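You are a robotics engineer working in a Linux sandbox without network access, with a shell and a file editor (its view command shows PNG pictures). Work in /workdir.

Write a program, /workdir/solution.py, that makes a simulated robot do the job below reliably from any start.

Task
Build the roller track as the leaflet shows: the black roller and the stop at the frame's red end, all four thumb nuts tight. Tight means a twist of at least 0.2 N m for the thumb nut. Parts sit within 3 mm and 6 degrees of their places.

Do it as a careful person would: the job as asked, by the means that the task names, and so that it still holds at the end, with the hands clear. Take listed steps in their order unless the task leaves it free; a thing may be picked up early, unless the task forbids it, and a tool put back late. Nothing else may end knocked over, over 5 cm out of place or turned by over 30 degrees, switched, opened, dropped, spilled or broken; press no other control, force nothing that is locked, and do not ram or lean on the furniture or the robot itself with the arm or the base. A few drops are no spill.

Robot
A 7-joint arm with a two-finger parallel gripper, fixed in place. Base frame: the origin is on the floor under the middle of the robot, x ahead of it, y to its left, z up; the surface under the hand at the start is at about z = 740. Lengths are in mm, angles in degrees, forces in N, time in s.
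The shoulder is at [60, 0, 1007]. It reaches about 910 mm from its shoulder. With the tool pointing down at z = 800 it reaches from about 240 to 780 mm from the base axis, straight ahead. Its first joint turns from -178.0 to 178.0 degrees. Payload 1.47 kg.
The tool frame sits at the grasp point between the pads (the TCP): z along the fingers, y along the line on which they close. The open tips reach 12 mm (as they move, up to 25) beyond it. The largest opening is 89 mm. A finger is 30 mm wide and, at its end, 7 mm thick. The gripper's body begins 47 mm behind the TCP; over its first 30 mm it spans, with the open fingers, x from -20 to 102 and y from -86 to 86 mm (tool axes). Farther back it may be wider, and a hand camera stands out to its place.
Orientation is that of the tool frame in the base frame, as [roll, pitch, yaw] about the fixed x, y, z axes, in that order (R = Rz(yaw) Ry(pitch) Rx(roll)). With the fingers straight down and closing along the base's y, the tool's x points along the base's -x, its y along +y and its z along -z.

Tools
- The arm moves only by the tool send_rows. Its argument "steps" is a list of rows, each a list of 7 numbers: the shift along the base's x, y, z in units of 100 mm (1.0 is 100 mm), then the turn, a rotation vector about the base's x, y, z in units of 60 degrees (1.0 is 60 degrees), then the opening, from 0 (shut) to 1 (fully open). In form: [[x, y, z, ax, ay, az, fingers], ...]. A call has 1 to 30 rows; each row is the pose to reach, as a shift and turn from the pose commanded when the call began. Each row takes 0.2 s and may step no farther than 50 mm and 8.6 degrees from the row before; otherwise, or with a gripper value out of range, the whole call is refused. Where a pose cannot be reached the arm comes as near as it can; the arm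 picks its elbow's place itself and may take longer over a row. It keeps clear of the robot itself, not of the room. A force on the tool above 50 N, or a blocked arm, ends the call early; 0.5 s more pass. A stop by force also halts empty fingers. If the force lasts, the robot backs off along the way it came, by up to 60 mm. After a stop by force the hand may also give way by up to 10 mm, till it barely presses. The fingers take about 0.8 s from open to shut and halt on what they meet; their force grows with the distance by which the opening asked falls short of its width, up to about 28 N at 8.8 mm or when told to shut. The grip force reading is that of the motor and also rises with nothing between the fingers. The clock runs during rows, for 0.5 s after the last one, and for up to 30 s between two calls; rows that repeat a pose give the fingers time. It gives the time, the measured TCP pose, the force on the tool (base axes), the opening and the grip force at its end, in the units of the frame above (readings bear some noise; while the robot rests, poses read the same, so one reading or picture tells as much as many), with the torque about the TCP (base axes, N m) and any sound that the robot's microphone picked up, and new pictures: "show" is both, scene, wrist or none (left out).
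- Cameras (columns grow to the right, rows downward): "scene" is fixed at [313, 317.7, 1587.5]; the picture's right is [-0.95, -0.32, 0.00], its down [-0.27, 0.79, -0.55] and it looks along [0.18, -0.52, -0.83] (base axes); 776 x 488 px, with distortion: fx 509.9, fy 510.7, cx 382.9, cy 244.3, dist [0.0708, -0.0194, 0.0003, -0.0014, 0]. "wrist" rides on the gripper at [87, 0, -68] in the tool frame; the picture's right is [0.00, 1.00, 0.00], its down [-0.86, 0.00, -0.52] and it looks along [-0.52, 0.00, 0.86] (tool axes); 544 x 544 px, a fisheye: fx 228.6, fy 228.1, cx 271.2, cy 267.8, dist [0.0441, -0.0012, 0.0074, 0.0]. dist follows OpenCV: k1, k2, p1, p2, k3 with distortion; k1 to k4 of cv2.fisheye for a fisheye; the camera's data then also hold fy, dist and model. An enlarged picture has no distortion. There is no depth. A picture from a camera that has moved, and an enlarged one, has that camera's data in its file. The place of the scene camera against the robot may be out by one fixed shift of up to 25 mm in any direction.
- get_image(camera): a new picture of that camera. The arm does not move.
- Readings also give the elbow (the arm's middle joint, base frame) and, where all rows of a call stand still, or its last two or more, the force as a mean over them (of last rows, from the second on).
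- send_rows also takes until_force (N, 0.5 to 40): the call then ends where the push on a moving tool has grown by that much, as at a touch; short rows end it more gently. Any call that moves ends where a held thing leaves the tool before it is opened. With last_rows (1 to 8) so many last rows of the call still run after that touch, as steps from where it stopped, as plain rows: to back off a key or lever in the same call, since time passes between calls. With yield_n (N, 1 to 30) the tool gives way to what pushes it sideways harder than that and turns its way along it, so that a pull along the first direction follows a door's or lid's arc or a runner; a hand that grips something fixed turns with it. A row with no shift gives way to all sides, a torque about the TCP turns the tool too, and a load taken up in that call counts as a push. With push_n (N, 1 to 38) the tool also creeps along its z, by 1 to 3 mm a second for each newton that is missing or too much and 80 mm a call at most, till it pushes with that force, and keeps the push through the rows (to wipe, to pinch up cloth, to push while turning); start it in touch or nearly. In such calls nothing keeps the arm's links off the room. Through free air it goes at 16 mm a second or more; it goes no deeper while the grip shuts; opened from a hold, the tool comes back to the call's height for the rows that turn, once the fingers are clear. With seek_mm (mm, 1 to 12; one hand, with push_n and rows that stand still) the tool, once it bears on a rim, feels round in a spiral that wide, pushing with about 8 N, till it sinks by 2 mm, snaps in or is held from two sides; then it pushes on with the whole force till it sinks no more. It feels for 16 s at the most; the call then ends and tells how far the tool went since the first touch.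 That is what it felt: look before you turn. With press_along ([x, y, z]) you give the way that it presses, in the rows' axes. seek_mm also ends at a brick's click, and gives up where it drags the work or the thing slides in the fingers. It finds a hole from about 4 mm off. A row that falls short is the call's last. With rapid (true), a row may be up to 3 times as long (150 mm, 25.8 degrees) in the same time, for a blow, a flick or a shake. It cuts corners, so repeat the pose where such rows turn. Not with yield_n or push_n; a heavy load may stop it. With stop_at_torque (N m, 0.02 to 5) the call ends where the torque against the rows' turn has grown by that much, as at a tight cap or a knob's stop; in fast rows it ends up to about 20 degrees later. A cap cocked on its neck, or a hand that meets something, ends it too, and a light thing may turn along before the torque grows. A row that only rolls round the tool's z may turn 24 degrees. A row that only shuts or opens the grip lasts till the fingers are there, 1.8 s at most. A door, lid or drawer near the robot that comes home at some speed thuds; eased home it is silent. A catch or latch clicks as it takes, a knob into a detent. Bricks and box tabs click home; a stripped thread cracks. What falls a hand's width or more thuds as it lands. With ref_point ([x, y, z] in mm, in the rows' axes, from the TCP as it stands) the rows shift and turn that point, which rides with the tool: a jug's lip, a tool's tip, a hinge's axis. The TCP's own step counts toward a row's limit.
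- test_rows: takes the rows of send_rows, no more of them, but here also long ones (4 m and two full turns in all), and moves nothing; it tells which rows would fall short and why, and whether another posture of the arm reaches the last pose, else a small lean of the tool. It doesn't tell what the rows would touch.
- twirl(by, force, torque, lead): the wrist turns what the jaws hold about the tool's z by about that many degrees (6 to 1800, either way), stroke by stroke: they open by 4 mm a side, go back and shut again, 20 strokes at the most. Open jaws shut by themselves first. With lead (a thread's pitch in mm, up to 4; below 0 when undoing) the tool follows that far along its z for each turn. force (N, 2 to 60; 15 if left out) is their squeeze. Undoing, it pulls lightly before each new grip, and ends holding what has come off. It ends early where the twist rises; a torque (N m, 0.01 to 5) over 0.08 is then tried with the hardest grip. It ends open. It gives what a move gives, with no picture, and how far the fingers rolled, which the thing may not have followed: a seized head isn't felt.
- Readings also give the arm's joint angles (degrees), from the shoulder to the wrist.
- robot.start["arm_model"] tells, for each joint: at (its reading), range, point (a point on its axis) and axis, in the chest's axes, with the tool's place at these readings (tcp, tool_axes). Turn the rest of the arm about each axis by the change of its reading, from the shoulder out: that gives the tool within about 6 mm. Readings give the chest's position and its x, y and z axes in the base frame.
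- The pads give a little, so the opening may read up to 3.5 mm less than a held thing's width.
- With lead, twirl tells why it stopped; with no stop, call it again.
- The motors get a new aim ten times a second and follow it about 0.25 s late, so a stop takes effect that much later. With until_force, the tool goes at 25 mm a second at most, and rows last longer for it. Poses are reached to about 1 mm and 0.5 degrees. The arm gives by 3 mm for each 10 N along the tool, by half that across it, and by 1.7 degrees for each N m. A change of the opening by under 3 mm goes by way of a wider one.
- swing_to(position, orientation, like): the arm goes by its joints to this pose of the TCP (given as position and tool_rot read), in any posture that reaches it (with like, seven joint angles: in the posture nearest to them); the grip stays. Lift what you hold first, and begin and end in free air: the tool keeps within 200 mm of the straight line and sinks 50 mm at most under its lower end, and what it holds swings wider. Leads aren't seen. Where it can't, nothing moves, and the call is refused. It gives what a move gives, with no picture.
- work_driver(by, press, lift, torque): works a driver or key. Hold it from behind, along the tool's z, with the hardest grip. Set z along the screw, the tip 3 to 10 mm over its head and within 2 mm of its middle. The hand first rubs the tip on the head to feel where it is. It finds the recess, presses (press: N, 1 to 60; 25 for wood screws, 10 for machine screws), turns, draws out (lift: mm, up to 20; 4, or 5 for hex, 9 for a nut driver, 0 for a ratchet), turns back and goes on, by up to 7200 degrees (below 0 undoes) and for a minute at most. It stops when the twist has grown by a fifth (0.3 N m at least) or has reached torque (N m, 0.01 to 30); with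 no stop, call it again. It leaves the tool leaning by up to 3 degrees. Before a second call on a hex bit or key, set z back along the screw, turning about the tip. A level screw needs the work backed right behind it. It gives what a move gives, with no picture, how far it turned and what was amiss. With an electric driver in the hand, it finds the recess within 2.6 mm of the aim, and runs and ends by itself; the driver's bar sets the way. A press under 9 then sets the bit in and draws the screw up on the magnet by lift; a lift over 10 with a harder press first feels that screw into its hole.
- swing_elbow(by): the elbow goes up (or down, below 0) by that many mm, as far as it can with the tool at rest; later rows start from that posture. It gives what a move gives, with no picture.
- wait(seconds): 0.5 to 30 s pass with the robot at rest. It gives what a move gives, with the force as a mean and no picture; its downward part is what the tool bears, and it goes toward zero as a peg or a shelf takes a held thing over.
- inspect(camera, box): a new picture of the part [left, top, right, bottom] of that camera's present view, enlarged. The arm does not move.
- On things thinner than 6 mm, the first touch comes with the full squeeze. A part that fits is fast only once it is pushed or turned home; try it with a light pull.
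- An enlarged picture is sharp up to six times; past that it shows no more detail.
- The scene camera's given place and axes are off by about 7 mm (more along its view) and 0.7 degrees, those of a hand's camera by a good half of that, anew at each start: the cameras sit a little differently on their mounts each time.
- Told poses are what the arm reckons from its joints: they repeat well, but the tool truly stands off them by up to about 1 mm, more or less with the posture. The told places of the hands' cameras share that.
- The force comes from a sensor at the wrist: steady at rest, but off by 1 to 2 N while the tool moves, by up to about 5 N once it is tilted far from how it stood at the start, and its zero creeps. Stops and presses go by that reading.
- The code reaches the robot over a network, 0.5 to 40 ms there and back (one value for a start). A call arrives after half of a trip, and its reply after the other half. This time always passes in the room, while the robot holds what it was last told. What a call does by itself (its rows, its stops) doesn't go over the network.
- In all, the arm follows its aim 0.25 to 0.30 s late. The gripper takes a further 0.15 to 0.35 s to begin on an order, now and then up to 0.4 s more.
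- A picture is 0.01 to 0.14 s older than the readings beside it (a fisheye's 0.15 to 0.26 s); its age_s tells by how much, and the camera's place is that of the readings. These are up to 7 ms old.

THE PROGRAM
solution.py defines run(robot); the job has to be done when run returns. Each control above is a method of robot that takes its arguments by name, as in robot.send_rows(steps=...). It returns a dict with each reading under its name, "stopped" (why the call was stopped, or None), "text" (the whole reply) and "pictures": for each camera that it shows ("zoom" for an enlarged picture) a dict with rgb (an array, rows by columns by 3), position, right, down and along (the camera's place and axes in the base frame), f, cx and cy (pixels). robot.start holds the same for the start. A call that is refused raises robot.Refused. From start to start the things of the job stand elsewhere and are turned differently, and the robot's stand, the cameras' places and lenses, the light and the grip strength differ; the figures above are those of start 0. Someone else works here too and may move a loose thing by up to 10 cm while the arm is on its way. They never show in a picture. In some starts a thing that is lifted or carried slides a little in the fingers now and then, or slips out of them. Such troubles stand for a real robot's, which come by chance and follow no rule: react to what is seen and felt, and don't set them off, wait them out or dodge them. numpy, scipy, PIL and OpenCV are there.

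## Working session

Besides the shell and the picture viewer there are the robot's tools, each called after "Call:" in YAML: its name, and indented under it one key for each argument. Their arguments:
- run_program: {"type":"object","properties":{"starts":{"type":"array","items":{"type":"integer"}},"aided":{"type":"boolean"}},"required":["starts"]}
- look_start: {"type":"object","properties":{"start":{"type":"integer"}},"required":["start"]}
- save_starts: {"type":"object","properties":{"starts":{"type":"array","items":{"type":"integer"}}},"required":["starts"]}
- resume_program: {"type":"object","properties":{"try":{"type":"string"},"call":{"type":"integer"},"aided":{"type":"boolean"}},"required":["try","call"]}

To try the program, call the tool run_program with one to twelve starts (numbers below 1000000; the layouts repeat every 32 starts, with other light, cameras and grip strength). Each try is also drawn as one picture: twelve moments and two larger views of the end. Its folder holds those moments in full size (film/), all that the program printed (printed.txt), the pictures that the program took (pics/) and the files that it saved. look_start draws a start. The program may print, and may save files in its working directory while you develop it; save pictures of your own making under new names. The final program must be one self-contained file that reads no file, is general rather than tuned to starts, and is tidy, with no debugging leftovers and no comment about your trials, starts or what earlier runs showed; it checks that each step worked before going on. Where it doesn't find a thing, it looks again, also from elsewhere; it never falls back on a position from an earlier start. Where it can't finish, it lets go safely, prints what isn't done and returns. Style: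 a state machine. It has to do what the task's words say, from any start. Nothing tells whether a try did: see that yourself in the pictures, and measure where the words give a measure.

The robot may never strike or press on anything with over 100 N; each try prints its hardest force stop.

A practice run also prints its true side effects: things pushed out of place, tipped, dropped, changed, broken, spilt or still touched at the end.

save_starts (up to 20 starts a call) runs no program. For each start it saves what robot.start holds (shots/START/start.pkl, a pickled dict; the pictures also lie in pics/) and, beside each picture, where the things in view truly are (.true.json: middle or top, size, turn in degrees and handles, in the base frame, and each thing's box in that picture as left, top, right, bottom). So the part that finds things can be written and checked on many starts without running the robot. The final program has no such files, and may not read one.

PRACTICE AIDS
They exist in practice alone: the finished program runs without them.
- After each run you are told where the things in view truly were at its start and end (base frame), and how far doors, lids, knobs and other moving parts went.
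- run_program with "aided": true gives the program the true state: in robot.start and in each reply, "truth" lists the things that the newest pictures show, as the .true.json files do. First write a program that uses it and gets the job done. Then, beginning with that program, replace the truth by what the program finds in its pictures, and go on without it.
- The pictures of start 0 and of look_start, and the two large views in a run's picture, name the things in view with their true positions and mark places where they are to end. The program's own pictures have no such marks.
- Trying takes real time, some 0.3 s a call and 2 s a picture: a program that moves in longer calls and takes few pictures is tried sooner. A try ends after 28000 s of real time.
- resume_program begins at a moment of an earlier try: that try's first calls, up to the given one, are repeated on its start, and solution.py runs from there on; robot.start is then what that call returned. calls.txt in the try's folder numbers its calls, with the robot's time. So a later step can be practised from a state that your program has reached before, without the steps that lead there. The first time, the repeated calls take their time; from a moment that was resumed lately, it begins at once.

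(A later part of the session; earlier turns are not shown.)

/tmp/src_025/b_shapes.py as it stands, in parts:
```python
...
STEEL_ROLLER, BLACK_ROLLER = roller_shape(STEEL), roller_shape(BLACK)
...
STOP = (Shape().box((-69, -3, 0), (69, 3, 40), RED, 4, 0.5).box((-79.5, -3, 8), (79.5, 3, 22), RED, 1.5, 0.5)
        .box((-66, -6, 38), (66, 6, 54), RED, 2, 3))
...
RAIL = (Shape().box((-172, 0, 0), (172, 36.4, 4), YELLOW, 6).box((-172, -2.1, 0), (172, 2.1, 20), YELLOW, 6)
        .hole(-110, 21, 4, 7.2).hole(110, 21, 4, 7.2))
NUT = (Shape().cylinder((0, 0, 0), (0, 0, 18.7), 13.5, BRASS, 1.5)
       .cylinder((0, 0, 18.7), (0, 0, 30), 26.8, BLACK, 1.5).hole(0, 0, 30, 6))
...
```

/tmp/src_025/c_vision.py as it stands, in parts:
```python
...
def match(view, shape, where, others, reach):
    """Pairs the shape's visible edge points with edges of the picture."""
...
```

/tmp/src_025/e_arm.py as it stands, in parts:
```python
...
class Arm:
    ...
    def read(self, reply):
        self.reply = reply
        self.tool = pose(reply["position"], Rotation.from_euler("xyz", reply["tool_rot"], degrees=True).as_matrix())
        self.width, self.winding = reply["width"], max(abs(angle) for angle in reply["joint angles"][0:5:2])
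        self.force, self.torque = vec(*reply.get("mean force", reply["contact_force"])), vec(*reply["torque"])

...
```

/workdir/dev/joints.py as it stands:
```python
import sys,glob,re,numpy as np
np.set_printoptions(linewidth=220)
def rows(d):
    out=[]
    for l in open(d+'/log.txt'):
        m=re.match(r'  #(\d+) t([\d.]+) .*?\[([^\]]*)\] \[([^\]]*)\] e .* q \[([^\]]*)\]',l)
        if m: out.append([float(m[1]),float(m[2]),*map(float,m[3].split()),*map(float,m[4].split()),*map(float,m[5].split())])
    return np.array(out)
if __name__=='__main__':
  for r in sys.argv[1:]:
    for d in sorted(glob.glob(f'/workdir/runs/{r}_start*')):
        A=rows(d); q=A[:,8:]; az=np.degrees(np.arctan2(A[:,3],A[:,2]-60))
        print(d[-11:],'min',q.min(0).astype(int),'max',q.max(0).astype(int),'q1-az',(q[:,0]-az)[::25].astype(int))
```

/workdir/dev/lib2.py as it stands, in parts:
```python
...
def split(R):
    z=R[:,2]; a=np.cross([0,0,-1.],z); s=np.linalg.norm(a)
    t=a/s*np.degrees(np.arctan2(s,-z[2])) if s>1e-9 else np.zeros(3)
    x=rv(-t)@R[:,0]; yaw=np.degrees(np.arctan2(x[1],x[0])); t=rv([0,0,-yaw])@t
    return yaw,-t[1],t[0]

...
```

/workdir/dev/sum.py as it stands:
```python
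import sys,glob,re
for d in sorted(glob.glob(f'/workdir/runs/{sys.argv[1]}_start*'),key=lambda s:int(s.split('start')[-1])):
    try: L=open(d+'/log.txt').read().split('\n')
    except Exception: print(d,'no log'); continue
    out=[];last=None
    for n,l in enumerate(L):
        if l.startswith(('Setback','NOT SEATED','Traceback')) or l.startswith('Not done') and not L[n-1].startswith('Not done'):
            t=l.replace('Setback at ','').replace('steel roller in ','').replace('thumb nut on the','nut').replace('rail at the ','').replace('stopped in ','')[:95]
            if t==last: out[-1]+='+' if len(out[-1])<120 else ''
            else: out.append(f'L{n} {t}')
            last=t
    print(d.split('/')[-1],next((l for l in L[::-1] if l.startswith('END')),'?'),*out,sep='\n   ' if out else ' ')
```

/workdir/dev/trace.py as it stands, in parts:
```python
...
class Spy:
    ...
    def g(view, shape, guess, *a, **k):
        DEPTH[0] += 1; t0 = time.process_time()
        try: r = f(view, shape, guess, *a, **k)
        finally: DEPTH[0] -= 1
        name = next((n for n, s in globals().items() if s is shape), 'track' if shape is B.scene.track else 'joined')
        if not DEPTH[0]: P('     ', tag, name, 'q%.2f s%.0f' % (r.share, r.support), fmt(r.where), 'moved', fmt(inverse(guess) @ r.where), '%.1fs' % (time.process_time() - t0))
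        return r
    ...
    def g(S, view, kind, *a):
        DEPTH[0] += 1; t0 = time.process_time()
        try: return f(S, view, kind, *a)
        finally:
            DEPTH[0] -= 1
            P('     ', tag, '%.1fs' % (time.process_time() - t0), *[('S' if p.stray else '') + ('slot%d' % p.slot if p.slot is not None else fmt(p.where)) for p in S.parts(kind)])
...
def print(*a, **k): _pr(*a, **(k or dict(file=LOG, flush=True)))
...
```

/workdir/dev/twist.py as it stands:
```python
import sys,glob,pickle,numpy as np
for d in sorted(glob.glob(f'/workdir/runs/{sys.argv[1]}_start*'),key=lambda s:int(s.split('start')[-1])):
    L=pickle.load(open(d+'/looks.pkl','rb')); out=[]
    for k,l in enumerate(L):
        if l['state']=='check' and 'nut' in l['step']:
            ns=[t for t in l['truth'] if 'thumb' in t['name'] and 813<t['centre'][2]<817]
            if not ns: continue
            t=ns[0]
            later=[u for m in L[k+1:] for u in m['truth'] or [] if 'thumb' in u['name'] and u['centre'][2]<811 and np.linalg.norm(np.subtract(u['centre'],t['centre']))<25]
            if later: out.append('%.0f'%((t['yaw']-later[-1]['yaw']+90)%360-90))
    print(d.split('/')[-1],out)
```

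```bash
cd /workdir; python3 dev/sum.py 025; python3 dev/twist.py 025; grep -c SWING runs/025_*/log.txt | tr '\n' ' '; python3 dev/joints.py 025
```

```text
025_start38 END 863.4
025_start42
   END 855.4
   L157 slot 5: row 3: the held thing left the tool; the commanded pose is now the measured one.
025_start44 END 820.8
025_start46 END 813.2
025_start52
   END 863.2
   L312 near rail: row 8: the held thing left the tool; the commanded pose is now the measured one.
025_start55 END 918.4
025_start57
   END 905.8
   L189 slot 6: row 4: the held thing left the tool; the commanded pose is now the measured one.
   L335 near rail: row 8: the held thing left the tool; the commanded pose is now the measured one.
025_start58
   END 1057.5
   L37 slot 1: row 7: the held thing left the tool; the commanded pose is now the measured one.
   L126 slot 3: row 2: the held thing left the tool; the commanded pose is now the measured one.
   L147 slot 3: row 15: the held thing left the tool; the commanded pose is now the measured one.
   L174 slot 3: row 3: the held thing left the tool; the commanded pose is now the measured one.
025_start59 END 824.4
025_start64
   END 878.0
   L56 slot 1: the part doesn't sit in its place.
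025_start65
   END 839.3
   L219 black roller in slot 7: row 3: the held thing left the tool; the commanded pose is now the meas
025_start67
   END 949.8
   L37 slot 1: row 2: the held thing left the tool; the commanded pose is now the measured one.
   L118 slot 3: row 8: the held thing left the tool; the commanded pose is now the measured one.
025_start38 ['72', '72', '34', '34', '34', '34']
025_start42 ['30', '30', '33', '33', '31', '31']
025_start44 ['30', '30', '33', '33', '31', '31']
025_start46 ['31', '31', '31', '31', '30', '30']
025_start52 ['31', '31', '32', '32', '31', '31']
025_start55 ['29', '29', '28', '28', '28', '28']
025_start57 ['32', '32', '33', '33', '33', '33']
025_start58 ['33', '33', '34', '34', '33', '33']
025_start59 ['29', '29', '30', '30', '28', '28']
025_start64 ['33', '33', '35', '35', '33', '33']
025_start65 ['29', '29', '31', '31', '28', '28']
025_start67 ['31', '31', '34', '34', '32', '32']
runs/025_start38/log.txt:1 runs/025_start42/log.txt:1 runs/025_start44/log.txt:1 runs/025_start46/log.txt:3 runs/025_start52/log.txt:1 runs/025_start55/log.txt:2 runs/025_start57/log.txt:2 runs/025_start58/log.txt:3 runs/025_start59/log.txt:1 runs/025_start64/log.txt:1 runs/025_start65/log.txt:2 runs/025_start67/log.txt:1 025_start38 min [ -42  -34  -34   38  -34   24 -125] max [ 78  70  41 154  66  86 160] q1-az [-27  14  24  21   6   4  -5 -13 -13 -12 -22   2 -20   5 -29 -26  -3 -23]
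025_start42 min [ -59  -64 -127   40  -67   25 -135] max [108  82  -1 174  65  86 124] q1-az [  0  58 131  45  63  75  57  63  38  31  15  38  22  36  50  50  18]
025_start44 min [ -38  -64 -144   48  -62   24 -117] max [138  71  -1 168  89  87 140] q1-az [  3  38  62  56  29  84 133 132 122 119 119 102 122 103  78  74]
025_start46 min [-113  -54 -141   51  -56   24 -150] max [139  67  67 165  71 100 126] q1-az [ 73  68 140 135  -5   3   6 -25 -25 -48 -46 -46 -55 -44 -25 -53]
025_start52 min [ -50  -34  -31   36  -27   12 -136] max [ 56  69  35 154  30  86 157] q1-az [-32   4   2  15   1  -8  -4  10 -12 -11 -23 -23   0 -18 -17 -13   4 -10]
025_start55 min [-142  -69  -64   36  -33  -35 -150] max [ 73  82 130 156  75 100 115] q1-az [ 77   0  13   6   2 -20 -11  26  27  -8  -8 -10 -10 -11 -15  15 -15  -4  16 -10]
025_start57 min [  -3  -34 -111   47  -39   18 -122] max [169  64  22 163  45  86 120] q1-az [ -1  61  -8  -6   9  16  21   1   2   5  -8  -5  -8  29   0 -17 -13]
025_start58 min [-151  -47 -145   53  -48   25 -135] max [125  63 104 169  70  87 130] q1-az [  2  67 114  68  40  72   5 -26   4 -19  -5 -16 -11  -2  -2  27  20  17]
025_start59 min [  -6  -34  -34   39  -24    5 -120] max [ 86  68  30 156  52  86 119] q1-az [ -1  12  23  20  12   1 -11  15  15 -11   5 -12  -2 -18 -13 -28 -24]
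025_start64 min [ -51  -48 -122   45  -55   25 -143] max [118  73  18 171  85  96 121] q1-az [ 72 102  73  37  63  29  14  -2   0 -16  18 -13  30  30  12   0  22]
025_start65 min [-126  -62 -138   48  -67    6 -140] max [140  71  81 176  29  90 127] q1-az [ 37  62 129  12 -27 -22 -10   7 -19 -17 -49 -43 -59 -54 -56 -30 -28]
025_start67 min [ -20  -36   -9   35  -51   16 -126] max [ 97  75  80 162  24  86 130] q1-az [ -2 -13 -61 -18 -50  -9 -49 -38 -37 -22   0   0 -29 -31 -52 -19 -29 -29]
```

```bash
cd /workdir && cat dev/twist.py; grep -n "== tighten" runs/025_start38/log.txt; n=$(grep -n "== tighten" runs/025_start38/log.txt | head -1 | cut -d: -f1); sed -n "$((n-14)),$((n+42))p" runs/025_start38/log.txt | cut -c1-210
```

```text
import sys,glob,pickle,numpy as np
for d in sorted(glob.glob(f'/workdir/runs/{sys.argv[1]}_start*'),key=lambda s:int(s.split('start')[-1])):
    L=pickle.load(open(d+'/looks.pkl','rb')); out=[]
    for k,l in enumerate(L):
        if l['state']=='check' and 'nut' in l['step']:
            ns=[t for t in l['truth'] if 'thumb' in t['name'] and 813<t['centre'][2]<817]
            if not ns: continue
            t=ns[0]
            later=[u for m in L[k+1:] for u in m['truth'] or [] if 'thumb' in u['name'] and u['centre'][2]<811 and np.linalg.norm(np.subtract(u['centre'],t['centre']))<25]
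            if later: out.append('%.0f'%((t['yaw']-later[-1]['yaw']+90)%360-90))
    print(d.split('/')[-1],out)
445:== tighten | thumb nut on the far rail at the red end 
532:== tighten | thumb nut on the far rail at the plain end 
619:== tighten | thumb nut on the near rail at the red end 
706:== tighten | thumb nut on the near rail at the plain end 
  #261 t440.7 n1  [733.6 280.9 841.9] [-47.8  14.8   0. ] e [-0.4  0.2  0.5] F [-0.1 -0.2  0.1] T [ 0.04 -0.03  0.02] w 35.7 0.2 q [ 33  64 -16  43   0  70  74] S639  
  #262 t443.2 n9 rapid=True [737.4 272.8 841.8] [92.1 14.8  0. ] e [-0.1  0.7 -0.4] F [-0.4 -0.1  0. ] T [ 0.03 -0.04 -0.05] w 35.7 0.2 q [  9  65  24  42  -8  71 -72] S639  
  #263 t444.6 n1  [737.3 272.8 841.9] [92.1 14.8  0.1] e [-0.2  0.7 -0.3] F [-0.7 -0.   0.1] T [-0.01 -0.07 -0.06] w 26.9 28.0 q [  9  65  24  42  -8  71 -72] S640  
  #264 t446.7 n8 rapid=True stop_at_t=0.12 [734.2 280.3 841.5] [-48.   15.2   0.1] e [ 0.3 -0.4  0.1] F [-1.6 -1.4  0.2] T [-0.1  -0.03  0.04] w 26.9 28.3 q [ 33  63 -16  44   0  70  75] S639  
  #265 t447.8 n1  [734.2 281.5 841.2] [-48.   15.2   0.1] e [ 0.3  0.8 -0.2] F [-0.4 -0.6  0.1] T [ 0.04 -0.02  0.03] w 36.0 0.0 q [ 33  64 -16  43   0  70  75] S639  
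  #266 t450.4 n9 rapid=True [737.5 272.7 842.1] [92.3 15.   0. ] e [ 0.   0.6 -0.1] F [-0.6  0.  -0.1] T [ 0.01 -0.06 -0.05] w 36.0 0.1 q [  8  65  24  42  -8  71 -72] S639  
  #267 t451.7 n1  [737.3 272.7 842.2] [92.3 15.   0. ] e [-0.2  0.6 -0. ] F [-1.1 -0.1  0.2] T [-0.01 -0.03 -0.04] w 27.3 28.0 q [  8  65  24  43  -7  71 -72] S639  
  #268 t454.0 n8 rapid=True stop_at_t=0.12 [734.  280.2 841.4] [-48.1  15.    0.1] e [ 0.1 -0.5 -0. ] F [ 3.6 -0.3  0.1] T [-0.04  0.05  0.04] w 27.3 27.6 q [ 33  64 -16  43   0  70  75] S639  
  #269 t455.2 n1  [734.2 281.3 841.4] [-48.1  15.    0.1] e [ 0.3  0.6 -0. ] F [ 0.7 -0.4 -0.2] T [0.02 0.   0.01] w 36.0 0.1 q [ 33  64 -16  43   0  70  75] S639  
  #270 t457.7 n9 rapid=True [737.  272.4 842.5] [92.3 15.  -0.2] e [-0.4  0.3  0.3] F [-0.1  0.2 -0.2] T [-0.01  0.   -0.03] w 36.0 0.1 q [  8  64  24  44  -7  70 -72] S638  
  #271 t459.1 n1  [737.2 272.2 841.4] [92.3 14.9  0. ] e [-0.2  0.1 -0.8] F [ 0.3  0.5 -0.1] T [ 0.   -0.02 -0.04] w 26.2 27.7 q [  8  65  24  43  -7  70 -72] S639  
  #272 t461.1 n8 rapid=True stop_at_t=0.12 [732.3 279.1 841. ] [-21.4  15.    0.3] e [-1.6 -1.6 -0.4] F [-0.3 -0.1  0.3] T [ 0.03  0.04 -0.15] w 26.2 28.3 q [ 31  53 -10  63  -3  54  49] S611 STOP stopped in ro
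  #273 t462.3 n1  [732.3 279.  841.1] [-20.9  15.    0.3] e [ 0.  -0.1  0.1] F [-0.1  0.2 -0. ] T [ 0.03 -0.02  0.01] w 35.7 0.0 q [ 31  53 -10  63  -3  54  48] S610  
  #274 t464.4 n7 rapid=True [737.6 272.4 842.4] [92.4 14.8  0. ] e [0.2 0.3 0.2] F [-0.5  0.1 -0.1] T [ 0.   -0.06 -0.05] w 35.7 0.1 q [  8  65  24  42  -8  71 -72] S640  
== tighten | thumb nut on the far rail at the red end 
  #275 t465.8 n1  [737.4 272.4 842.5] [92.4 14.9  0.1] e [-0.   0.3  0.3] F [-0.2  0.3 -0.1] T [-0.01  0.04  0.  ] w 26.9 27.9 q [  9  65  24  42  -8  71 -72] S640  
  #276 t466.5 n1  [736.5 272.6 842.3] [85.5 15.1 -0.1] e [1.2 0.4 0.9] F [ 6.3  1.6 -0.1] T [ 0.07 -0.01  0.15] w 26.9 27.7 q [  7  61  23  50  -7  65 -65] S631  
  #277 t467.2 n1  [735.9 272.6 842.3] [78.2 15.  -0.2] e [1.2 0.1 0.9] F [ 1.8 -0.9  0.6] T [-0.02 -0.1   0.31] w 26.9 28.0 q [  7  58  22  56  -6  61 -58] S623  
  #278 t468.2 n1  [735.3 272.5 842.2] [70.5 15.1 -0.2] e [ 1.2 -0.4  0.8] F [3.9 0.8 1.2] T [ 0.01 -0.06  0.31] w 27.3 27.8 q [  8  55  20  60  -5  57 -50] S615  
  #279 t468.9 n1  [734.8 273.  842. ] [62.9 15.1 -0.2] e [ 1.2 -0.4  0.6] F [3.8 0.3 0. ] T [-0.04 -0.26  0.19] w 27.3 27.8 q [  9  53  18  64  -5  53 -42] S608  
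  #280 t469.7 n1  [734.5 273.5 841.8] [55.3 15.1  0. ] e [ 1.3 -0.4  0.4] F [3.6 0.4 0.1] T [ 0.01 -0.12  0.13] w 26.9 27.8 q [ 10  52  16  66  -4  51 -34] S603  
  #281 t470.6 n1  [734.  274.  841.9] [47.9 15.2 -0.1] e [ 1.2 -0.4  0.5] F [3.5 0.8 0.1] T [ 0.03 -0.21  0.19] w 26.2 28.1 q [ 12  50  13  69  -4  48 -26] S598  
  #282 t471.3 n1  [733. 274. 842.] [40.8 15.  -0.1] e [ 0.5 -1.   0.6] F [ 2.6 -0.9 -0.2] T [ 0.   -0.11  0.36] w 26.9 27.7 q [ 14  49  11  70  -4  47 -18] S595  
  #283 t472.1 n1  [733.1 275.  841.9] [33.  15.1 -0.3] e [ 0.8 -0.7  0.5] F [ 3.1 -0.8  0.5] T [ 0.01 -0.15  0.28] w 27.3 27.5 q [ 16  49   8  71  -4  46 -10] S593  
  #284 t473.2 n1  [731.9 275.6 841.8] [32.5 14.7  0. ] e [-0.4 -0.1  0.4] F [ 0.8 -0.5  0. ] T [ 0.05 -0.06 -0.01] w 36.0 0.0 q [16 49  8 71 -4 46 -9] S594  
  #285 t474.9 n5 rapid=True [737.2 271.7 842.2] [92.6 14.8  0.1] e [-0.2 -0.4 -0. ] F [-0.2 -0.2  0. ] T [ 0.04 -0.02 -0.04] w 36.0 0.0 q [  8  65  24  42  -8  71 -72] S640  
  #286 t476.3 n2  [737.3 271.9 872.6] [92.5 14.8 -0. ] e [-0.1 -0.2  0.4] F [-0.5  0.1 -0.1] T [ 0.   -0.05 -0.06] w 36.0 0.1 q [  9  64  24  38  -8  75 -72] S643  
== approach | thumb nut on the far rail at the plain end 
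  #287 t479.5 n11  [432.1 210.7 838.6] [29.6 -0.2  0.1] e [ 0.2 -0.3 -0.3] F [ 0.2  0.1 -0.8] T [ 0.02 -0.01  0.  ] w 42.0 0.0 q [  8   4  22 136  -2  41   2] S361  
  #288 LOOK 54
      parts 0.3s (542.3 61.3 740.0 | 0.00 -0.00 0.01) (472.1 124.3 740.0 | 0.00 -0.00 0.01) (432.2 211.0 740.0 | 0.00 -0.00 -0.02)
== take | thumb nut on the far rail at the plain end 
  #289 t481.0 n1  [432.1 211.4 815. ] [29.6  0.1  0. ] e [-0.1  0.4  0.1] F [ 0.2  0.  -0.5] T [ 0.03 -0.02 -0.01] w 42.0 0.0 q [  8   7  22 137  -4  36   3] S356  
  #290 t483.2 n8 until_for=8 [432.2 211.1 778.9] [29.6  0.1  0.1] e [-0.   0.1 -0. ] F [-0.3  0.1  0. ] T [ 0.   -0.04  0.  ] w 42.0 0.0 q [  9  13  20 138  -8  30   6] S352  
  #291 t485.0 n1  [432.2 211.  779. ] [29.6  0.1  0.1] e [-0.   0.   0.1] F [-0.3 -0.   0.2] T [ 0.02 -0.03  0.  ] w 26.9 27.9 q [  9  13  20 138  -8  30   6] S352  
  #292 t486.4 n4  [432.4 210.7 809. ] [29.6  0.1  0.1] e [ 0.2 -0.3  0.1] F [-0.1  0.  -0.6] T [ 0.02 -0.01 -0.01] w 26.9 27.7 q [  8   8  21 137  -5  35   4] S355  
== align | thumb nut on the far rail at the plain end held (0.0 0.0 38.9 | 180.00 0.00 0.00)
  #293 t489.1 n9  [555.7 403.8 868.9] [32.6  0.1 -0.1] e [ 0.6 -0.1 -0. ] F [-0.   0.1 -0.6] T [ 0.   -0.04  0.  ] w 26.9 27.7 q [ 24  40  21  79 -15  64  15] S573  
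  #294 LOOK 55
      held NUT q0.95 s71 (555.0 403.1 830.0 | -0.10 -0.10 32.60) moved (-1.0 -0.1 0.0 | 0.00 -0.00 -0.00) 0.0s
      fit track q0.60 s129 (589.3 279.7 739.8 | -0.00 -0.00 -42.53) moved (-0.7 -2.2 -0.2 | -0.00 -0.00 0.08) 0.2s
== insert | thumb nut on the far rail at the plain end held (1.0 0.1 38.9 | 180.00 0.00 0.00)
  #295 t490.7 n2  [574.3 425.5 849.1] [32.6  0.1 -0.1] e [0.3 0.  0.5] F [ 0.   0.1 -0.7] T [ 0.   -0.01  0.  ] w 26.9 27.8 q [ 27  48  20  68 -16  66  15] S598  
  #296 t492.6 n8 yield_n=2 until_for=6.5 [574.6 425.9 839. ] [32.6  0.2 -0.1] e [0.5 0.4 5.4] F [0.5 0.1 0.6] T [ 0.01 -0.05 -0.01] w 26.9 28.1 q [ 27  49  20  69 -16  65  15] S596 STOP stopped in row 7: the fo
== release | thumb nut on the far rail at the plain end held (1.0 0.1 38.9 | 180.00 0.00 0.00)
  #297 t493.7 n1  [574.6 425.9 838.9] [32.6  0.2 -0. ] e [ 0.   0.  -0.1] F [-0.1  0.1  0.2] T [-0.01 -0.03 -0.01] w 35.7 0.0 q [ 27  49  20  69 -16  65  15] S596  
== check | thumb nut on the far rail at the plain end 
  #298 t494.9 n3  [573.7 425.4 898. ] [32.6  0.2 -0. ] e [-0.3 -0.1 -0.6] F [-0.5  0.  -0.4] T [ 0.02 -0.05  0.01] w 35.7 0.0 q [ 28  46  20  65 -15  72  14] S606  
  #299 t496.0 n1  [574.  425.4 898.5] [32.6  0.2 -0.1] e [ 0.  -0.1 -0.1] F [-0.2 -0.1 -0.1] T [ 0.   -0.03 -0.01] w 35.7 0.1 q [ 28  46  20  64 -15  72  14] S606  
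  #300 LOOK 56
  #301 t497.4 n2  [606.  374.6 899. ] [32.5 -0.1  0. ] e [-0.2 -0.2  0.4] F [-0.3 -0.2 -0.1] T [-0.01 -0.03  0.01] w 35.7 0.1 q [ 22  44  20  66 -14  72   9] S603  
  #302 LOOK 57
      fit track q0.83 s260 (590.5 279.5 740.0 | 0.07 -0.00 -42.42) moved (0.9 0.7 -0.0 | 0.07 -0.00 0.11) 0.3s
      fit track q0.85 s272 (590.5 280.0 739.8 | 0.07 -0.00 -42.49) moved (-0.3 0.3 -0.2 | 0.07 -0.00 -0.07) 0.2s
      fit NUT q0.85 s158 (-110.5 96.9 59.4 | 0.01 -0.12 0.00) moved (-0.5 0.9 -0.6 | 0.01 -0.12 0.00) 0.1s
      fit NUT q0.74 s115 (-115.9 96.8 59.8 | -0.00 12.05 -0.00) moved (-5.0 0.8 -4.5 | -0.00 -1.17 -0.00) 0.1s
      fit NUT q0.64 s100 (-105.5 96.7 59.3 | 0.00 -11.95 -0.01) moved (3.5 0.7 -4.6 | 0.00 1.27 -0.01) 0.1s
```

```bash
cd /workdir && sed -n 22,90p runs/025_start64/log.txt | cut -c1-200
```

```text
      parts 0.5s slot0 slot1 slot2 slot3
      parts 0.3s (506.7 -692.1 747.0 | 0.00 -0.00 164.55)
      parts 3.3s (443.3 -536.8 740.0 | 0.00 0.00 -3.82) (453.7 -604.5 740.0 | 0.00 -0.00 0.11)
      parts 0.1s (299.1 -108.0 740.0 | -0.00 -0.00 -0.02) (287.8 -230.3 740.0 | -0.00 -0.00 -0.02) (311.0 -288.9 740.0 | -0.00 -0.00 -0.02) (311.5 -420.2 740.0 | -0.00 -0.00 -0.01)
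== approach | steel roller in slot 1 
  #17 t36.0 n18  [508.8  47.2 836. ] [88.9  0.4  0.2] e [-0.2  0.   0.1] F [ 0.5  0.4 -0.4] T [-0.05 -0.02 -0.01] w 40.0 0.1 q [ 110  -38 -100  128  -47   55  -50] S384  
  #18 LOOK 7
      parts 0.6s slot0 slot1 slot2 slot3 slot5 slot6
== take | steel roller in slot 1 
  #19 t37.9 n1  [508.1  46.8 811.8] [88.8  0.  -0.1] e [ 0.3 -0.1 -0.1] F [ 0.3  0.3 -0.2] T [-0.06  0.03  0.  ] w 40.0 0.2 q [ 114  -39 -104  129  -50   52  -48] S378  
  #20 t40.1 n8 until_for=8 [508.   47.3 774.9] [88.8  0.  -0.1] e [ 0.2  0.4 -1. ] F [-0.2  0.5  0.2] T [-0.07 -0.03  0.  ] w 40.0 0.1 q [ 118  -42 -111  129  -55   49  -45] S374  
  #21 t41.5 n1  [508.  47. 776.] [88.8  0.  -0.1] e [0.2 0.1 0.1] F [0.1 0.3 0.4] T [-0.05  0.03  0.  ] w 27.8 27.5 q [ 118  -42 -111  129  -55   49  -45] S374  
  #22 t42.6 n3  [507.5  46.9 805.5] [88.8  0.  -0.1] e [-0.3 -0.  -0.4] F [ 0.1 -0.1 -1. ] T [0.01 0.02 0.  ] w 27.8 28.2 q [ 114  -39 -105  129  -51   52  -47] S376  
== align | steel roller in slot 1 held (0.0 0.0 12.9 | 180.00 0.00 0.00)
  #23 t46.5 n14  [ 471.9 -104.   819.9] [-3.3  0.   0.1] e [-0.3 -0.1  0. ] F [ 0.5  0.2 -1.4] T [-0.09  0.01  0.  ] w 27.8 27.1 q [  93  -20 -107  136  -29   42   10] S354  
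  #24 LOOK 8
      held STEEL_ROLLER q0.83 s61 (471.7 -104.3 807.0 | 0.10 0.01 -3.27) moved (-0.1 -0.3 0.0 | -0.00 0.01 0.03) 0.1s
      fit FRAME q0.84 s166 (463.4 -258.0 740.2 | -0.04 -0.03 -93.15) moved (0.4 -0.2 0.2 | -0.04 -0.03 0.05) 0.1s
== insert | steel roller in slot 1 held (0.1 0.3 12.9 | -180.00 -0.01 -0.03)
  #25 t48.1 n2  [ 472. -104.  810.] [-3.3  0.   0.1] e [-0.  -0.1  0. ] F [ 0.2  0.4 -1.2] T [-0.05  0.    0.  ] w 27.8 28.2 q [  96  -21 -110  136  -31   41   12] S353  
  #26 t50.7 n13 yield_n=2 until_for=6.5 [ 472.9 -104.1  794.4] [-3.3  0.   0.1] e [ 0.9 -0.1  9.4] F [-0.1  0.3  0.1] T [-0.07 -0.01 -0.01] w 27.8 27.5 q [ 100  -24 -115  136  -35   39   14] S352 STOP
== release | steel roller in slot 1 held (0.1 0.3 12.9 | -180.00 -0.01 -0.03)
  #27 t51.9 n1  [ 472.9 -104.1  794.4] [-3.3  0.   0.1] e [0. 0. 0.] F [-0.2  0.4  0.6] T [-0.05 -0.02  0.  ] w 32.9 0.0 q [ 100  -24 -115  136  -35   39   14] S352  
== check | steel roller in slot 1 
  #28 t53.1 n3  [ 471.3 -103.8  853.3] [-3.3  0.1 -0. ] e [-0.7  0.1 -0.7] F [0.  0.4 0.4] T [-0.06  0.   -0.01] w 32.9 0.0 q [ 81 -16 -94 135 -23  46   6] S360  
  #29 t54.5 n2  [ 418.2 -165.8  854.2] [-3.3 -0.  -0.1] e [-0.3  0.3  0.2] F [-0.3  0.1  0.5] T [-0.06  0.03 -0.01] w 32.9 0.0 q [ 55 -20 -79 141 -28  47   0] S332  
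  #30 LOOK 9
  #31 t56.2 n3  [425.8 -36.  853.6] [-3.3 -0.  -0.1] e [ 0.1  0.3 -0.3] F [0.2 0.8 0.2] T [-0.06  0.03  0.  ] w 32.9 0.1 q [ 57 -19 -63 146 -24  45  16] S306  
  #32 LOOK 10
      fit FRAME q0.91 s240 (463.6 -258.0 740.5 | -0.02 0.00 -93.12) moved (-0.0 0.3 0.5 | -0.02 0.00 0.03) 0.1s
      fit FRAME q0.92 s189 (463.5 -258.5 740.2 | 0.01 0.03 -93.14) moved (0.5 -0.1 0.2 | 0.01 0.03 -0.03) 0.1s
      fit STEEL_ROLLER q0.52 s42 (-154.3 0.7 41.1 | 0.00 -0.39 89.79) moved (0.7 0.3 0.1 | 0.00 -0.39 -0.21) 0.1s
      fit STEEL_ROLLER q0.57 s54 (-154.3 2.0 41.8 | -0.01 -0.15 89.63) moved (2.4 0.3 -5.1 | 0.02 -4.67 -0.38) 0.0s
      fit STEEL_ROLLER q0.58 s52 (-154.4 0.7 44.4 | 0.06 -4.24 89.15) moved (0.5 0.4 -2.6 | -0.00 0.28 -0.85) 0.0s
!! SETBACK the part doesn't sit in its place
Setback at steel roller in slot 1: the part doesn't sit in its place.
== recover | steel roller in slot 1 
  #33 t57.3 n1  [425.7 -35.9 853.6] [-3.3 -0.  -0.1] e [-0.1  0.2 -0.2] F [0.3 0.4 0.1] T [-0.08  0.05  0.  ] w 32.9 0.1 q [ 57 -19 -63 146 -24  45  16] S306  
  #34 t58.9 n3  [425.4 -35.9 904.1] [-3.3 -0.  -0.1] e [-0.4  0.2  0.3] F [-0.2  0.4  0.4] T [-0.04 -0.01  0.  ] w 32.9 0.1 q [ 53 -27 -56 142 -27  57  19] S325  
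== hunt | steel roller in slot 1 
  #35 t61.1 n6  [413.6 -99.1 889.6] [25.9  6.  -0.2] e [-0.2  0.3 -0.4] F [ 0.3  0.3 -0. ] T [-0.08  0.05 -0.02] w 32.9 0.0 q [ 50 -39 -65 146 -40  54 -12] S298  
  #36 LOOK 11
      fit FRAME q0.91 s346 (463.4 -258.0 740.2 | 0.01 -0.02 -93.15) moved (-0.4 -0.1 0.2 | 0.01 -0.02 -0.00) 0.1s
      parts 0.3s slot0 slot1 slot2 slot5 slot6
      strays 7.1s slot0 slot1 slot2 slot5 slot6 S(475.3 -108.6 770.7 | 0.00 -1.88 -2.61)
== approach | steel roller in slot 1 
  #37 t72.3 n6  [ 473.3 -109.3  843.5] [-2.6  2.   0. ] e [ 0.4 -0.8 -0.1] F [ 1.1  0.2 -0.5] T [-0.11  0.1   0.  ] w 39.6 0.0 q [ 82 -17 -97 137 -24  42   6] S352  
  #38 LOOK 12
      parts 3.5s S(472.6 -106.1 777.5 | 0.00 -2.01 -2.94) slot0 slot1 slot2 slot5 slot6
== take | steel roller in slot 1 
  #39 t77.2 n1  [ 471.3 -105.9  825.8] [-2.9  2.   0. ] e [ 0.4  0.1 -0.6] F [ 0.8  0.3 -0.1] T [-0.05  0.08  0.  ] w 39.6 0.1 q [  88  -18 -103  138  -27   39    8] S346  
  #40 t79.4 n8 until_for=8 [ 472.6 -105.9  790.1] [-2.9  2.   0. ] e [ 0.4  0.1 -0.3] F [0.7 0.6 0.4] T [-0.1   0.11  0.  ] w 39.6 0.0 q [  99  -23 -116  138  -36   35   14] S343  
  #41 t80.6 n1  [ 472.3 -105.   790.1] [-2.9  2.   0.1] e [ 0.1  1.  -0.3] F [0.7 1.7 0.3] T [-0.02  0.07 -0.01] w 27.8 27.8 q [  99  -23 -116  138  -36   35   14] S342  
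  #42 t81.8 n3  [ 471.1 -105.8  820.3] [-2.9  2.   0. ] e [-0.   0.2 -0.1] F [ 0.2  0.5 -1. ] T [-0.09  0.03 -0.01] w 27.8 28.2 q [  90  -18 -105  138  -29   39    9] S345  
== align | steel roller in slot 1 held (0.0 0.0 12.9 | 180.00 0.00 0.00)
  #43 t83.0 n1  [ 471.9 -103.9  819.9] [-2.9  0.1 -0.1] e [0.  0.4 0. ] F [ 0.1  0.2 -0.8] T [-0.05  0.02  0.  ] w 27.8 26.9 q [  93  -20 -107  136  -29   42   10] S353  
  #44 LOOK 13
      held STEEL_ROLLER q0.88 s64 (472.1 -104.2 811.6 | -0.10 2.34 -2.96) moved (0.2 -0.2 4.6 | -0.00 2.44 -0.06) 4.9s
      fit FRAME q0.79 s152 (463.5 -258.1 740.2 | -0.03 -0.03 -93.15) moved (0.0 0.1 0.2 | -0.03 -0.03 0.00) 0.1s
  #45 t89.2 n1  [ 471.5 -104.4  815.4] [-3.1  2.3  0.1] e [ 0.1 -0.4 -0.1] F [ 0.6  0.6 -1. ] T [-0.13  0.08 -0.01] w 27.8 27.9 q [  91  -19 -107  138  -30   38   10] S343  
  #46 LOOK 14
      held STEEL_ROLLER q0.88 s64 (471.9 -104.5 807.2 | 0.10 0.02 -3.10) moved (0.1 -0.1 4.7 | -0.00 2.32 -0.01) 4.9s
      fit FRAME q0.89 s165 (463.2 -258.1 740.3 | -0.04 -0.03 -93.16) moved (0.0 -0.3 0.3 | -0.04 -0.03 -0.02) 0.1s
== insert | steel roller in slot 1 held (-0.4 0.1 8.2 | -180.00 -2.32 0.01)
  #47 t95.6 n2  [ 471.3 -104.   805.3] [-3.1  2.3  0.1] e [-0.1  0.2 -0.1] F [ 0.7  0.5 -1.3] T [-0.08  0.09 -0.01] w 27.8 27.9 q [  94  -20 -110  138  -32   36   12] S341  
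  #48 t98.3 n13 yield_n=2 until_for=6.5 [ 471.5 -104.3  790.2] [-3.   2.   0.1] e [ 0.2 -0.2  9.8] F [0.3 0.6 0.2] T [-0.1   0.   -0.01] w 27.8 27.8 q [  99  -23 -115  138  -36   35   15] S341 STOP st
== release | steel roller in slot 1 held (-0.4 0.1 8.2 | -180.00 -2.32 0.01)
  #49 t99.9 n1  [ 471.4 -104.4  790.2] [-3.1  2.   0.1] e [-0.1 -0.1  0. ] F [0.6 0.7 0.1] T [-0.11  0.1  -0.01] w 32.6 0.0 q [  99  -23 -115  138  -36   35   15] S341  
== check | steel roller in slot 1 
```

```bash
cd /workdir && cat > dev/seats.py <<'EOF'
import sys,glob,re,collections,numpy as np
R=collections.defaultdict(list)
for run in sys.argv[1:]:
  for d in glob.glob(f'/workdir/runs/{run}_start*'):
    L=open(d+'/log.txt').read().split('\n')
    for n,l in enumerate(L):
        if l.startswith('== check'):
            f=[]
            for m in L[n+1:n+14]:
                if m.startswith('=='): break
                x=re.match(r'\s+fit (STEEL_ROLLER|BLACK_ROLLER|STOP|RAIL|NUT) q([\d.]+) s(-?\d+) \((\S+) (\S+) (\S+) \| (\S+) (\S+) (\S+)\) moved \((\S+) (\S+) (\S+)',m)
                if x: f.append(x.groups())
            if len(f)==3:
                z0=float(f[0][5])-float(f[0][11]); span={'RAIL':220,'NUT':26}.get(f[0][0],152)
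                h=[float(g[5])-z0+abs(np.radians(float(g[7])))*span/2 for g in f]; q=[float(g[1]) for g in f]; b=int(np.argmax(q))
                R[f[0][0]].append((q[0],h[0],max(q)-q[0],h[b],np.hypot(float(f[0][9]),float(f[0][10])),d.split('/')[-1],n))
for k,v in R.items():
    a=np.array([x[:5] for x in v]); print(k,len(v))
    for name,c in zip(('q0','h0','gain','hbest','lat'),a.T): print('   ',name,np.percentile(c,[0,5,25,50,75,95,100]).round(2))
    print('   worst',[x[5:] for x in sorted(v)[:3]])
EOF
python3 dev/seats.py 025; cat dev/shares.py | head -30; python3 dev/shares.py 025
```

```text
STEEL_ROLLER 73
    q0 [0.42 0.54 0.62 0.7  0.75 0.81 0.89]
    h0 [-0.97 -0.43  0.39  0.82  1.19  2.9   3.87]
    gain [0.   0.   0.   0.   0.   0.06 0.1 ]
    hbest [-0.97 -0.43  0.48  0.95  2.05  4.28  9.02]
    lat [0.   0.21 0.5  1.92 2.4  2.79 3.16]
   worst [('025_start67', 151), ('025_start42', 185), ('025_start64', 44)]
BLACK_ROLLER 12
    q0 [0.61 0.62 0.63 0.66 0.71 0.75 0.78]
    h0 [-0.11 -0.1   0.06  0.23  0.56  1.03  1.29]
    gain [0.   0.   0.   0.   0.02 0.02 0.02]
    hbest [-0.11 -0.1   0.05  0.18  0.46  1.03  1.29]
    lat [0.2  0.26 0.41 0.5  0.79 0.97 1.02]
   worst [('025_start38', 224), ('025_start64', 269), ('025_start58', 331)]
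STOP 12
    q0 [0.88 0.9  0.94 0.97 0.99 1.   1.  ]
    h0 [-0.28 -0.21  0.19  0.41  0.52  0.89  1.17]
    gain [0. 0. 0. 0. 0. 0. 0.]
    hbest [-0.28 -0.21  0.19  0.41  0.52  0.89  1.17]
    lat [0.1  0.17 0.41 0.66 0.82 1.44 1.73]
   worst [('025_start67', 301), ('025_start58', 363), ('025_start42', 275)]
RAIL 24
    q0 [0.83 0.88 0.91 0.94 0.97 0.98 0.99]
    h0 [-0.48 -0.18  0.36  0.66  1.48  3.3   4.  ]
    gain [0.   0.   0.   0.   0.   0.02 0.02]
    hbest [-0.48 -0.2   0.36  0.7   1.48  3.17  4.  ]
    lat [0.1  0.32 0.55 0.72 1.1  1.39 1.64]
   worst [('025_start55', 315), ('025_start44', 284), ('025_start44', 314)]
NUT 48
    q0 [0.68 0.74 0.79 0.84 0.87 0.95 0.98]
    h0 [-1.28 -0.63 -0.09  0.17  0.74  1.38  1.82]
    gain [0.   0.   0.   0.   0.   0.   0.01]
    hbest [-1.28 -0.56 -0.08  0.23  0.84  1.54  2.87]
    lat [0.28 0.31 0.53 0.75 0.92 1.48 1.63]
   worst [('025_start55', 593), ('025_start65', 551), ('025_start64', 563)]
import sys,glob,re,numpy as np
np.set_printoptions(precision=2,suppress=True,linewidth=200)
H={};C={};second=[]
for r in sys.argv[1:]:
  for d in sorted(glob.glob(f'/workdir/runs/{r}_start*')):
    st='';grp=[];n=0
    for l in open(d+'/log.txt'):
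        if l.startswith('=='): st=l.split()[1]; n=0
        if 'LOOK' in l: grp=[]; n+=1; lk=l.split()[-1]
        m=re.match(r'\s+(held|fit) (\w+) q([\d.]+) s(-?\d+)',l)
        if not m: continue
        if m[1]=='held': H.setdefault(m[2],[]).append((float(m[3]),d[-11:],lk))
        elif st=='check' and m[2] not in('track','FRAME'):
            grp.append(float(m[3]))
            if len(grp)==(2 if m[2]=='NUT' else 4): C.setdefault(m[2],[]).append((grp[0],grp[0]-max(grp[1:]),n,d[-11:],lk,max(grp)))
for k,v in H.items(): print('held',k,len(v),np.percentile([x[0] for x in v],[0,5,25,50]),sorted(v)[:3])
for k,v in C.items():
    print('seat',k,len(v),'share',np.percentile([x[0] for x in v],[0,5,25,50]),'margin',np.percentile([x[1] for x in v],[0,5,25,50]),'second looks',[(x[3],x[4]) for x in v if x[2]>1])
held STEEL_ROLLER 79 [0.68 0.74 0.83 0.87] [(0.68, '025_start59', '30'), (0.69, '025_start67', '21'), (0.72, '025_start44', '12')]
held BLACK_ROLLER 12 [0.85 0.87 0.92 0.96] [(0.85, '025_start38', '32'), (0.89, '025_start52', '33'), (0.91, '025_start57', '35')]
held STOP 13 [0.91 0.94 0.97 1.  ] [(0.91, '025_start42', '38'), (0.96, '025_start52', '37'), (0.96, '025_start57', '39')]
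held RAIL 27 [0.85 0.92 0.95 0.97] [(0.85, '025_start55', '40'), (0.92, '025_start52', '41'), (0.92, '025_start65', '47')]
held NUT 48 [0.69 0.75 0.84 0.89] [(0.69, '025_start59', '51'), (0.72, '025_start55', '48'), (0.74, '025_start52', '51')]
seat NUT 48 share [0.68 0.74 0.79 0.84] margin [-0.01  0.05  0.1   0.13] second looks [('025_start38', '53'), ('025_start38', '57'), ('025_start38', '61'), ('025_start38', '65'), ('025_start42', '53'), ('025_start42', '57'), ('025_start42', '63'), ('025_start42', '67'), ('025_start44', '50'), ('025_start44', '54'), ('025_start44', '58'), ('025_start44', '62'), ('025_start46', '50'), ('025_start46', '54'), ('025_start46', '58'), ('025_start46', '62'), ('025_start52', '53'), ('025_start52', '57'), ('025_start52', '61'), ('025_start52', '65'), ('025_start55', '50'), ('025_start55', '54'), ('025_start55', '58'), ('025_start55', '62'), ('025_start57', '55'), ('025_start57', '59'), ('025_start57', '63'), ('025_start57', '68'), ('025_start58', '64'), ('025_start58', '69'), ('025_start58', '73'), ('025_start58', '77'), ('025_start59', '53'), ('025_start59', '57'), ('025_start59', '61'), ('025_start59', '65'), ('025_start64', '56'), ('025_start64', '60'), ('025_start64', '64'), ('025_start64', '68'), ('025_start65', '55'), ('025_start65', '59'), ('025_start65', '63'), ('025_start65', '67'), ('025_start67', '56'), ('025_start67', '60'), ('025_start67', '64'), ('025_start67', '68')]
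```

```bash
cd /workdir && for d in runs/025_*; do grep -h -A12 "^== check | \(far\|near\) rail" $d/log.txt | grep "fit RAIL" | awk 'NR%3==1' | sed "s|^|${d:9} |" | cut -c1-90; done; sed -n 300,330p runs/025_start55/log.txt | cut -c1-190
```

```text
start38       fit RAIL q0.98 s98 (-0.5 74.6 49.0 | 0.00 -0.27 -0.14) moved (-0.5 -0.4 -1.0
start38       fit RAIL q0.94 s194 (1.0 -74.1 50.9 | -0.00 0.05 180.00) moved (-1.0 -0.9 0.
start42       fit RAIL q0.97 s192 (0.1 -75.5 50.7 | 0.00 -0.10 179.80) moved (-0.1 0.5 0.7
start42       fit RAIL q0.90 s176 (-0.5 75.3 50.0 | -0.01 0.34 0.30) moved (-0.5 0.3 0.0 |
start44       fit RAIL q0.88 s168 (0.6 76.1 49.9 | -0.01 -0.14 -0.24) moved (0.6 1.1 -0.1 
start44       fit RAIL q0.88 s166 (0.7 -74.7 51.4 | -0.00 -0.20 -179.87) moved (-0.7 -0.3 
start46       fit RAIL q0.97 s194 (0.6 75.9 49.6 | -0.00 -0.30 -0.47) moved (0.6 0.9 -0.4 
start46       fit RAIL q0.96 s187 (0.7 -75.1 49.5 | 0.01 0.14 -179.95) moved (-0.7 0.1 -0.
start52       fit RAIL q0.96 s176 (0.3 75.4 49.8 | -0.01 -0.36 -0.30) moved (0.3 0.4 -0.2 
start52       fit RAIL q0.97 s196 (1.1 -74.7 51.8 | -0.01 0.34 -179.69) moved (-1.1 -0.3 1
start55       fit RAIL q0.92 s149 (0.2 75.7 49.8 | 0.00 -0.23 -0.03) moved (0.2 0.7 -0.2 |
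start55       fit RAIL q0.83 s114 (-0.3 -74.4 52.2 | 0.01 0.65 -179.73) moved (0.3 -0.6 2.
start57       fit RAIL q0.91 s183 (0.4 75.4 50.4 | 0.00 0.11 -0.68) moved (0.4 0.4 0.4 | 0
start57       fit RAIL q0.93 s194 (-0.2 -73.7 53.0 | -0.01 -0.52 -179.66) moved (0.2 -1.3 
start58       fit RAIL q0.90 s173 (0.2 75.4 50.0 | -0.00 -0.24 -0.40) moved (0.2 0.4 0.0 |
start58       fit RAIL q0.97 s187 (-0.0 -74.9 49.6 | 0.01 0.26 -179.99) moved (0.0 -0.1 -0
start59       fit RAIL q0.99 s214 (-0.9 74.4 50.6 | 0.02 -0.06 0.24) moved (-0.9 -0.6 0.6 
start59       fit RAIL q0.95 s197 (-0.1 -73.6 51.3 | -0.00 0.21 179.93) moved (0.1 -1.4 1.
start64       fit RAIL q0.97 s188 (0.3 75.1 50.4 | -0.01 0.12 -0.37) moved (0.3 0.1 0.4 | 
start64       fit RAIL q0.93 s183 (0.4 -74.6 50.9 | -0.00 0.26 -179.43) moved (-0.4 -0.4 0
start65       fit RAIL q0.98 s150 (0.4 75.7 50.4 | -0.01 -0.00 -0.17) moved (0.4 0.7 0.4 |
start65       fit RAIL q0.94 s182 (0.3 -74.9 50.6 | -0.00 -0.04 -179.49) moved (-0.3 -0.1 
start67       fit RAIL q0.95 s189 (0.8 -75.3 50.9 | -0.01 -0.26 179.71) moved (-0.8 0.3 0.
start67       fit RAIL q0.89 s180 (-1.3 74.0 51.8 | -0.01 -0.02 -0.31) moved (-1.3 -1.0 1.
      parts 1.9s (852.6 -70.5 740.0 | -0.00 0.00 45.11)
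== take | near rail 
  #164 t257.1 n1  [846.9 -70.8 812.7] [45.3 35.1 -4.1] e [0.3 0.  0.7] F [ 0.5 -0.8 -0.5] T [0.14 0.01 0.06] w 15.9 0.1 q [-15  64   8  53  29  44 -77] S625  
  #165 t259.3 n8 until_for=8 [848.3 -72.5 775.5] [45.4 35.  -4. ] e [-0.1  0.1 -0.6] F [ 0.3 -0.8 -0.1] T [0.11 0.03 0.06] w 15.9 0.0 q [-15  69   9  50  29  42 -79] S629  
  #166 t260.6 n1  [848.7 -72.  776.8] [44.7 35.1 -3.9] e [0.3 0.6 0.7] F [ 0.6 -0.8  0.9] T [0.22 0.12 0.03] w 3.9 20.4 q [-15  69   9  51  29  42 -78] S628  
  #167 t262.0 n4  [846.5 -71.5 804.9] [44.9 34.9 -4. ] e [-0.4 -0.4 -1.1] F [ 0.5 -0.8 -2.3] T [0.1  0.02 0.06] w 3.9 20.1 q [-15  65   8  53  29  43 -77] S625  
== align | near rail held (-4.4 0.0 35.8 | 180.00 -35.00 0.00)
  #168 t266.0 n15  [667.2 183.2 880.3] [132.4  35.2  -0.1] e [ 0.2  0.  -0.5] F [ 0.3  0.  -2.5] T [0.05 0.07 0.02] w 3.9 20.3 q [  -1   64   19   38   13   99 -122] S643  
  #169 LOOK 44
      held RAIL q0.98 s93 (663.5 187.0 844.5 | -0.10 -0.20 132.53) moved (0.8 0.2 -0.0 | -0.02 0.00 0.09) 0.1s
      fit track q0.85 s178 (700.3 206.3 739.9 | -0.01 0.01 -47.43) moved (0.3 0.4 -0.1 | -0.01 0.01 -0.02) 0.1s
== insert | near rail held (-5.2 -0.2 35.8 | -179.97 -35.00 -0.11)
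  #170 t267.6 n2  [648.7 152.2 845.3] [132.7  35.1   0.2] e [-0.1  0.3 -0.5] F [ 0.4 -0.  -2.7] T [0.03 0.04 0.01] w 3.9 19.8 q [  -6   56   19   57   13   89 -127] S620  
  #171 t270.8 n15 yield_n=2 until_for=6.5 [648.9 152.5 825.6] [132.6  35.1   0.2] e [0.2 0.4 8.8] F [ 0.7  0.2 -0.5] T [0.08 0.08 0.04] w 3.9 19.8 q [  -6   58   19   58   12   87 -128] S618
== release | near rail held (-5.2 -0.2 35.8 | -179.97 -35.00 -0.11)
  #172 t272.0 n1  [648.9 152.4 825.6] [132.6  35.1   0.2] e [ 0.  -0.1  0. ] F [ 0.4 -0.1 -0.5] T [0.06 0.09 0.02] w 14.1 0.0 q [  -6   58   19   58   12   87 -128] S618  
== check | near rail 
  #173 t273.1 n3  [648.6 151.6 885.4] [132.6  35.1   0.2] e [-0.2 -0.3 -0.4] F [ 0.8 -0.6 -0.7] T [0.12 0.14 0.01] w 14.1 0.0 q [  -6   54   20   54   13   94 -125] S625  
  #174 t274.3 n1  [648.7 151.5 885.3] [132.6  35.1   0.2] e [-0.1 -0.4 -0.5] F [ 0.5  0.  -0.6] T [0.05 0.11 0.02] w 14.1 0.1 q [  -6   54   20   54   13   94 -125] S625  
  #175 LOOK 45
  #176 t275.5 n1  [666.  184.4 886.1] [132.5  35.    0.1] e [-0.2  0.1  0.3] F [ 0.5  0.  -0.3] T [0.08 0.08 0.  ] w 14.1 0.2 q [  -1   63   20   38   12   99 -121] S643  
  #177 LOOK 46
      fit track q0.80 s116 (699.9 206.7 740.0 | 0.01 0.00 -47.44) moved (-0.5 -0.0 -0.0 | 0.01 0.00 -0.01) 0.1s
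      fit track q0.85 s119 (701.1 206.5 740.0 | 0.01 0.01 -47.31) moved (1.0 0.7 0.0 | 0.01 0.01 0.13) 0.1s
      fit RAIL q0.83 s114 (-0.3 -74.4 52.2 | 0.01 0.65 -179.73) moved (0.3 -0.6 2.2 | 0.01 0.65 0.27) 0.1s
      fit RAIL q0.84 s115 (-0.3 -74.4 52.3 | 0.02 0.67 -179.73) moved (0.7 -0.6 -5.7 | -0.00 -3.50 0.27) 0.1s
      fit RAIL q0.85 s116 (-0.2 -74.4 52.2 | -0.00 0.57 -179.73) moved (-0.2 -0.6 -5.8 | 0.02 4.74 0.27) 0.1s
== approach | thumb nut on the far rail at the red end 
  #178 t281.3 n16  [437.6 202.3 843.2] [28.1 30.1 -0.2] e [ 0.4 -0.   0.1] F [ 0.5 -1.2 -0.3] T [0.13 0.02 0.06] w 42.0 0.0 q [  2  -3  38 156  55  -5 -44] S239  
  #179 LOOK 47
      parts 0.1s (647.9 45.7 740.0 | 0.00 0.00 -0.01) (587.3 95.4 740.0 | 0.00 -0.00 -0.02) (893.8 423.2 740.0 | -0.00 0.00 0.03) (439.4 203.6 740.0 | 0.00 0.00 -0.05) (518.3 131.1 740.0 | 0
```

```bash
cd /workdir && grep -h "Setback at" runs/*/log.txt 2>/dev/null | grep -E "left the tool|left the fingers|not to be seen in the fingers" | sed -E 's/Setback at //; s/ in slot [0-9]//; s/(far|near) //; s/ on the .* end//; s/row [0-9]+: //' | cut -c1-70 | sort | uniq -c; grep -l "Setback at stop" runs/*/log.txt; ls runs | grep -c start; grep -H "Setback at stop" runs/*/log.txt | uniq | cut -c1-150
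```

```text
      2 black roller: stopped in the held thing left the tool; the commanded p
      4 rail: stopped in the held thing left the tool; the commanded pose is n
     10 rail: the part is not to be seen in the fingers.
     13 steel roller: stopped in the held thing left the tool; the commanded p
      2 thumb nut: stopped in the held thing left the tool; the commanded pose
      3 thumb nut: the part is not to be seen in the fingers.
runs/019_start7/log.txt
runs/020_start10/log.txt
runs/020_start13/log.txt
runs/020_start23/log.txt
runs/021_start19/log.txt
94
runs/019_start7/log.txt:Setback at stop in slot 8: the part doesn't go onto its seat.
runs/020_start10/log.txt:Setback at stop in slot 8: no part is in sight that the hand can take.
runs/020_start10/log.txt:Setback at stop in slot 8: no such part was found within reach.
runs/020_start13/log.txt:Setback at stop in slot 8: the arm fell short.
runs/020_start23/log.txt:Setback at stop in slot 8: the arm fell short.
runs/021_start19/log.txt:Setback at stop in slot 8: the part doesn't go onto its seat.
```

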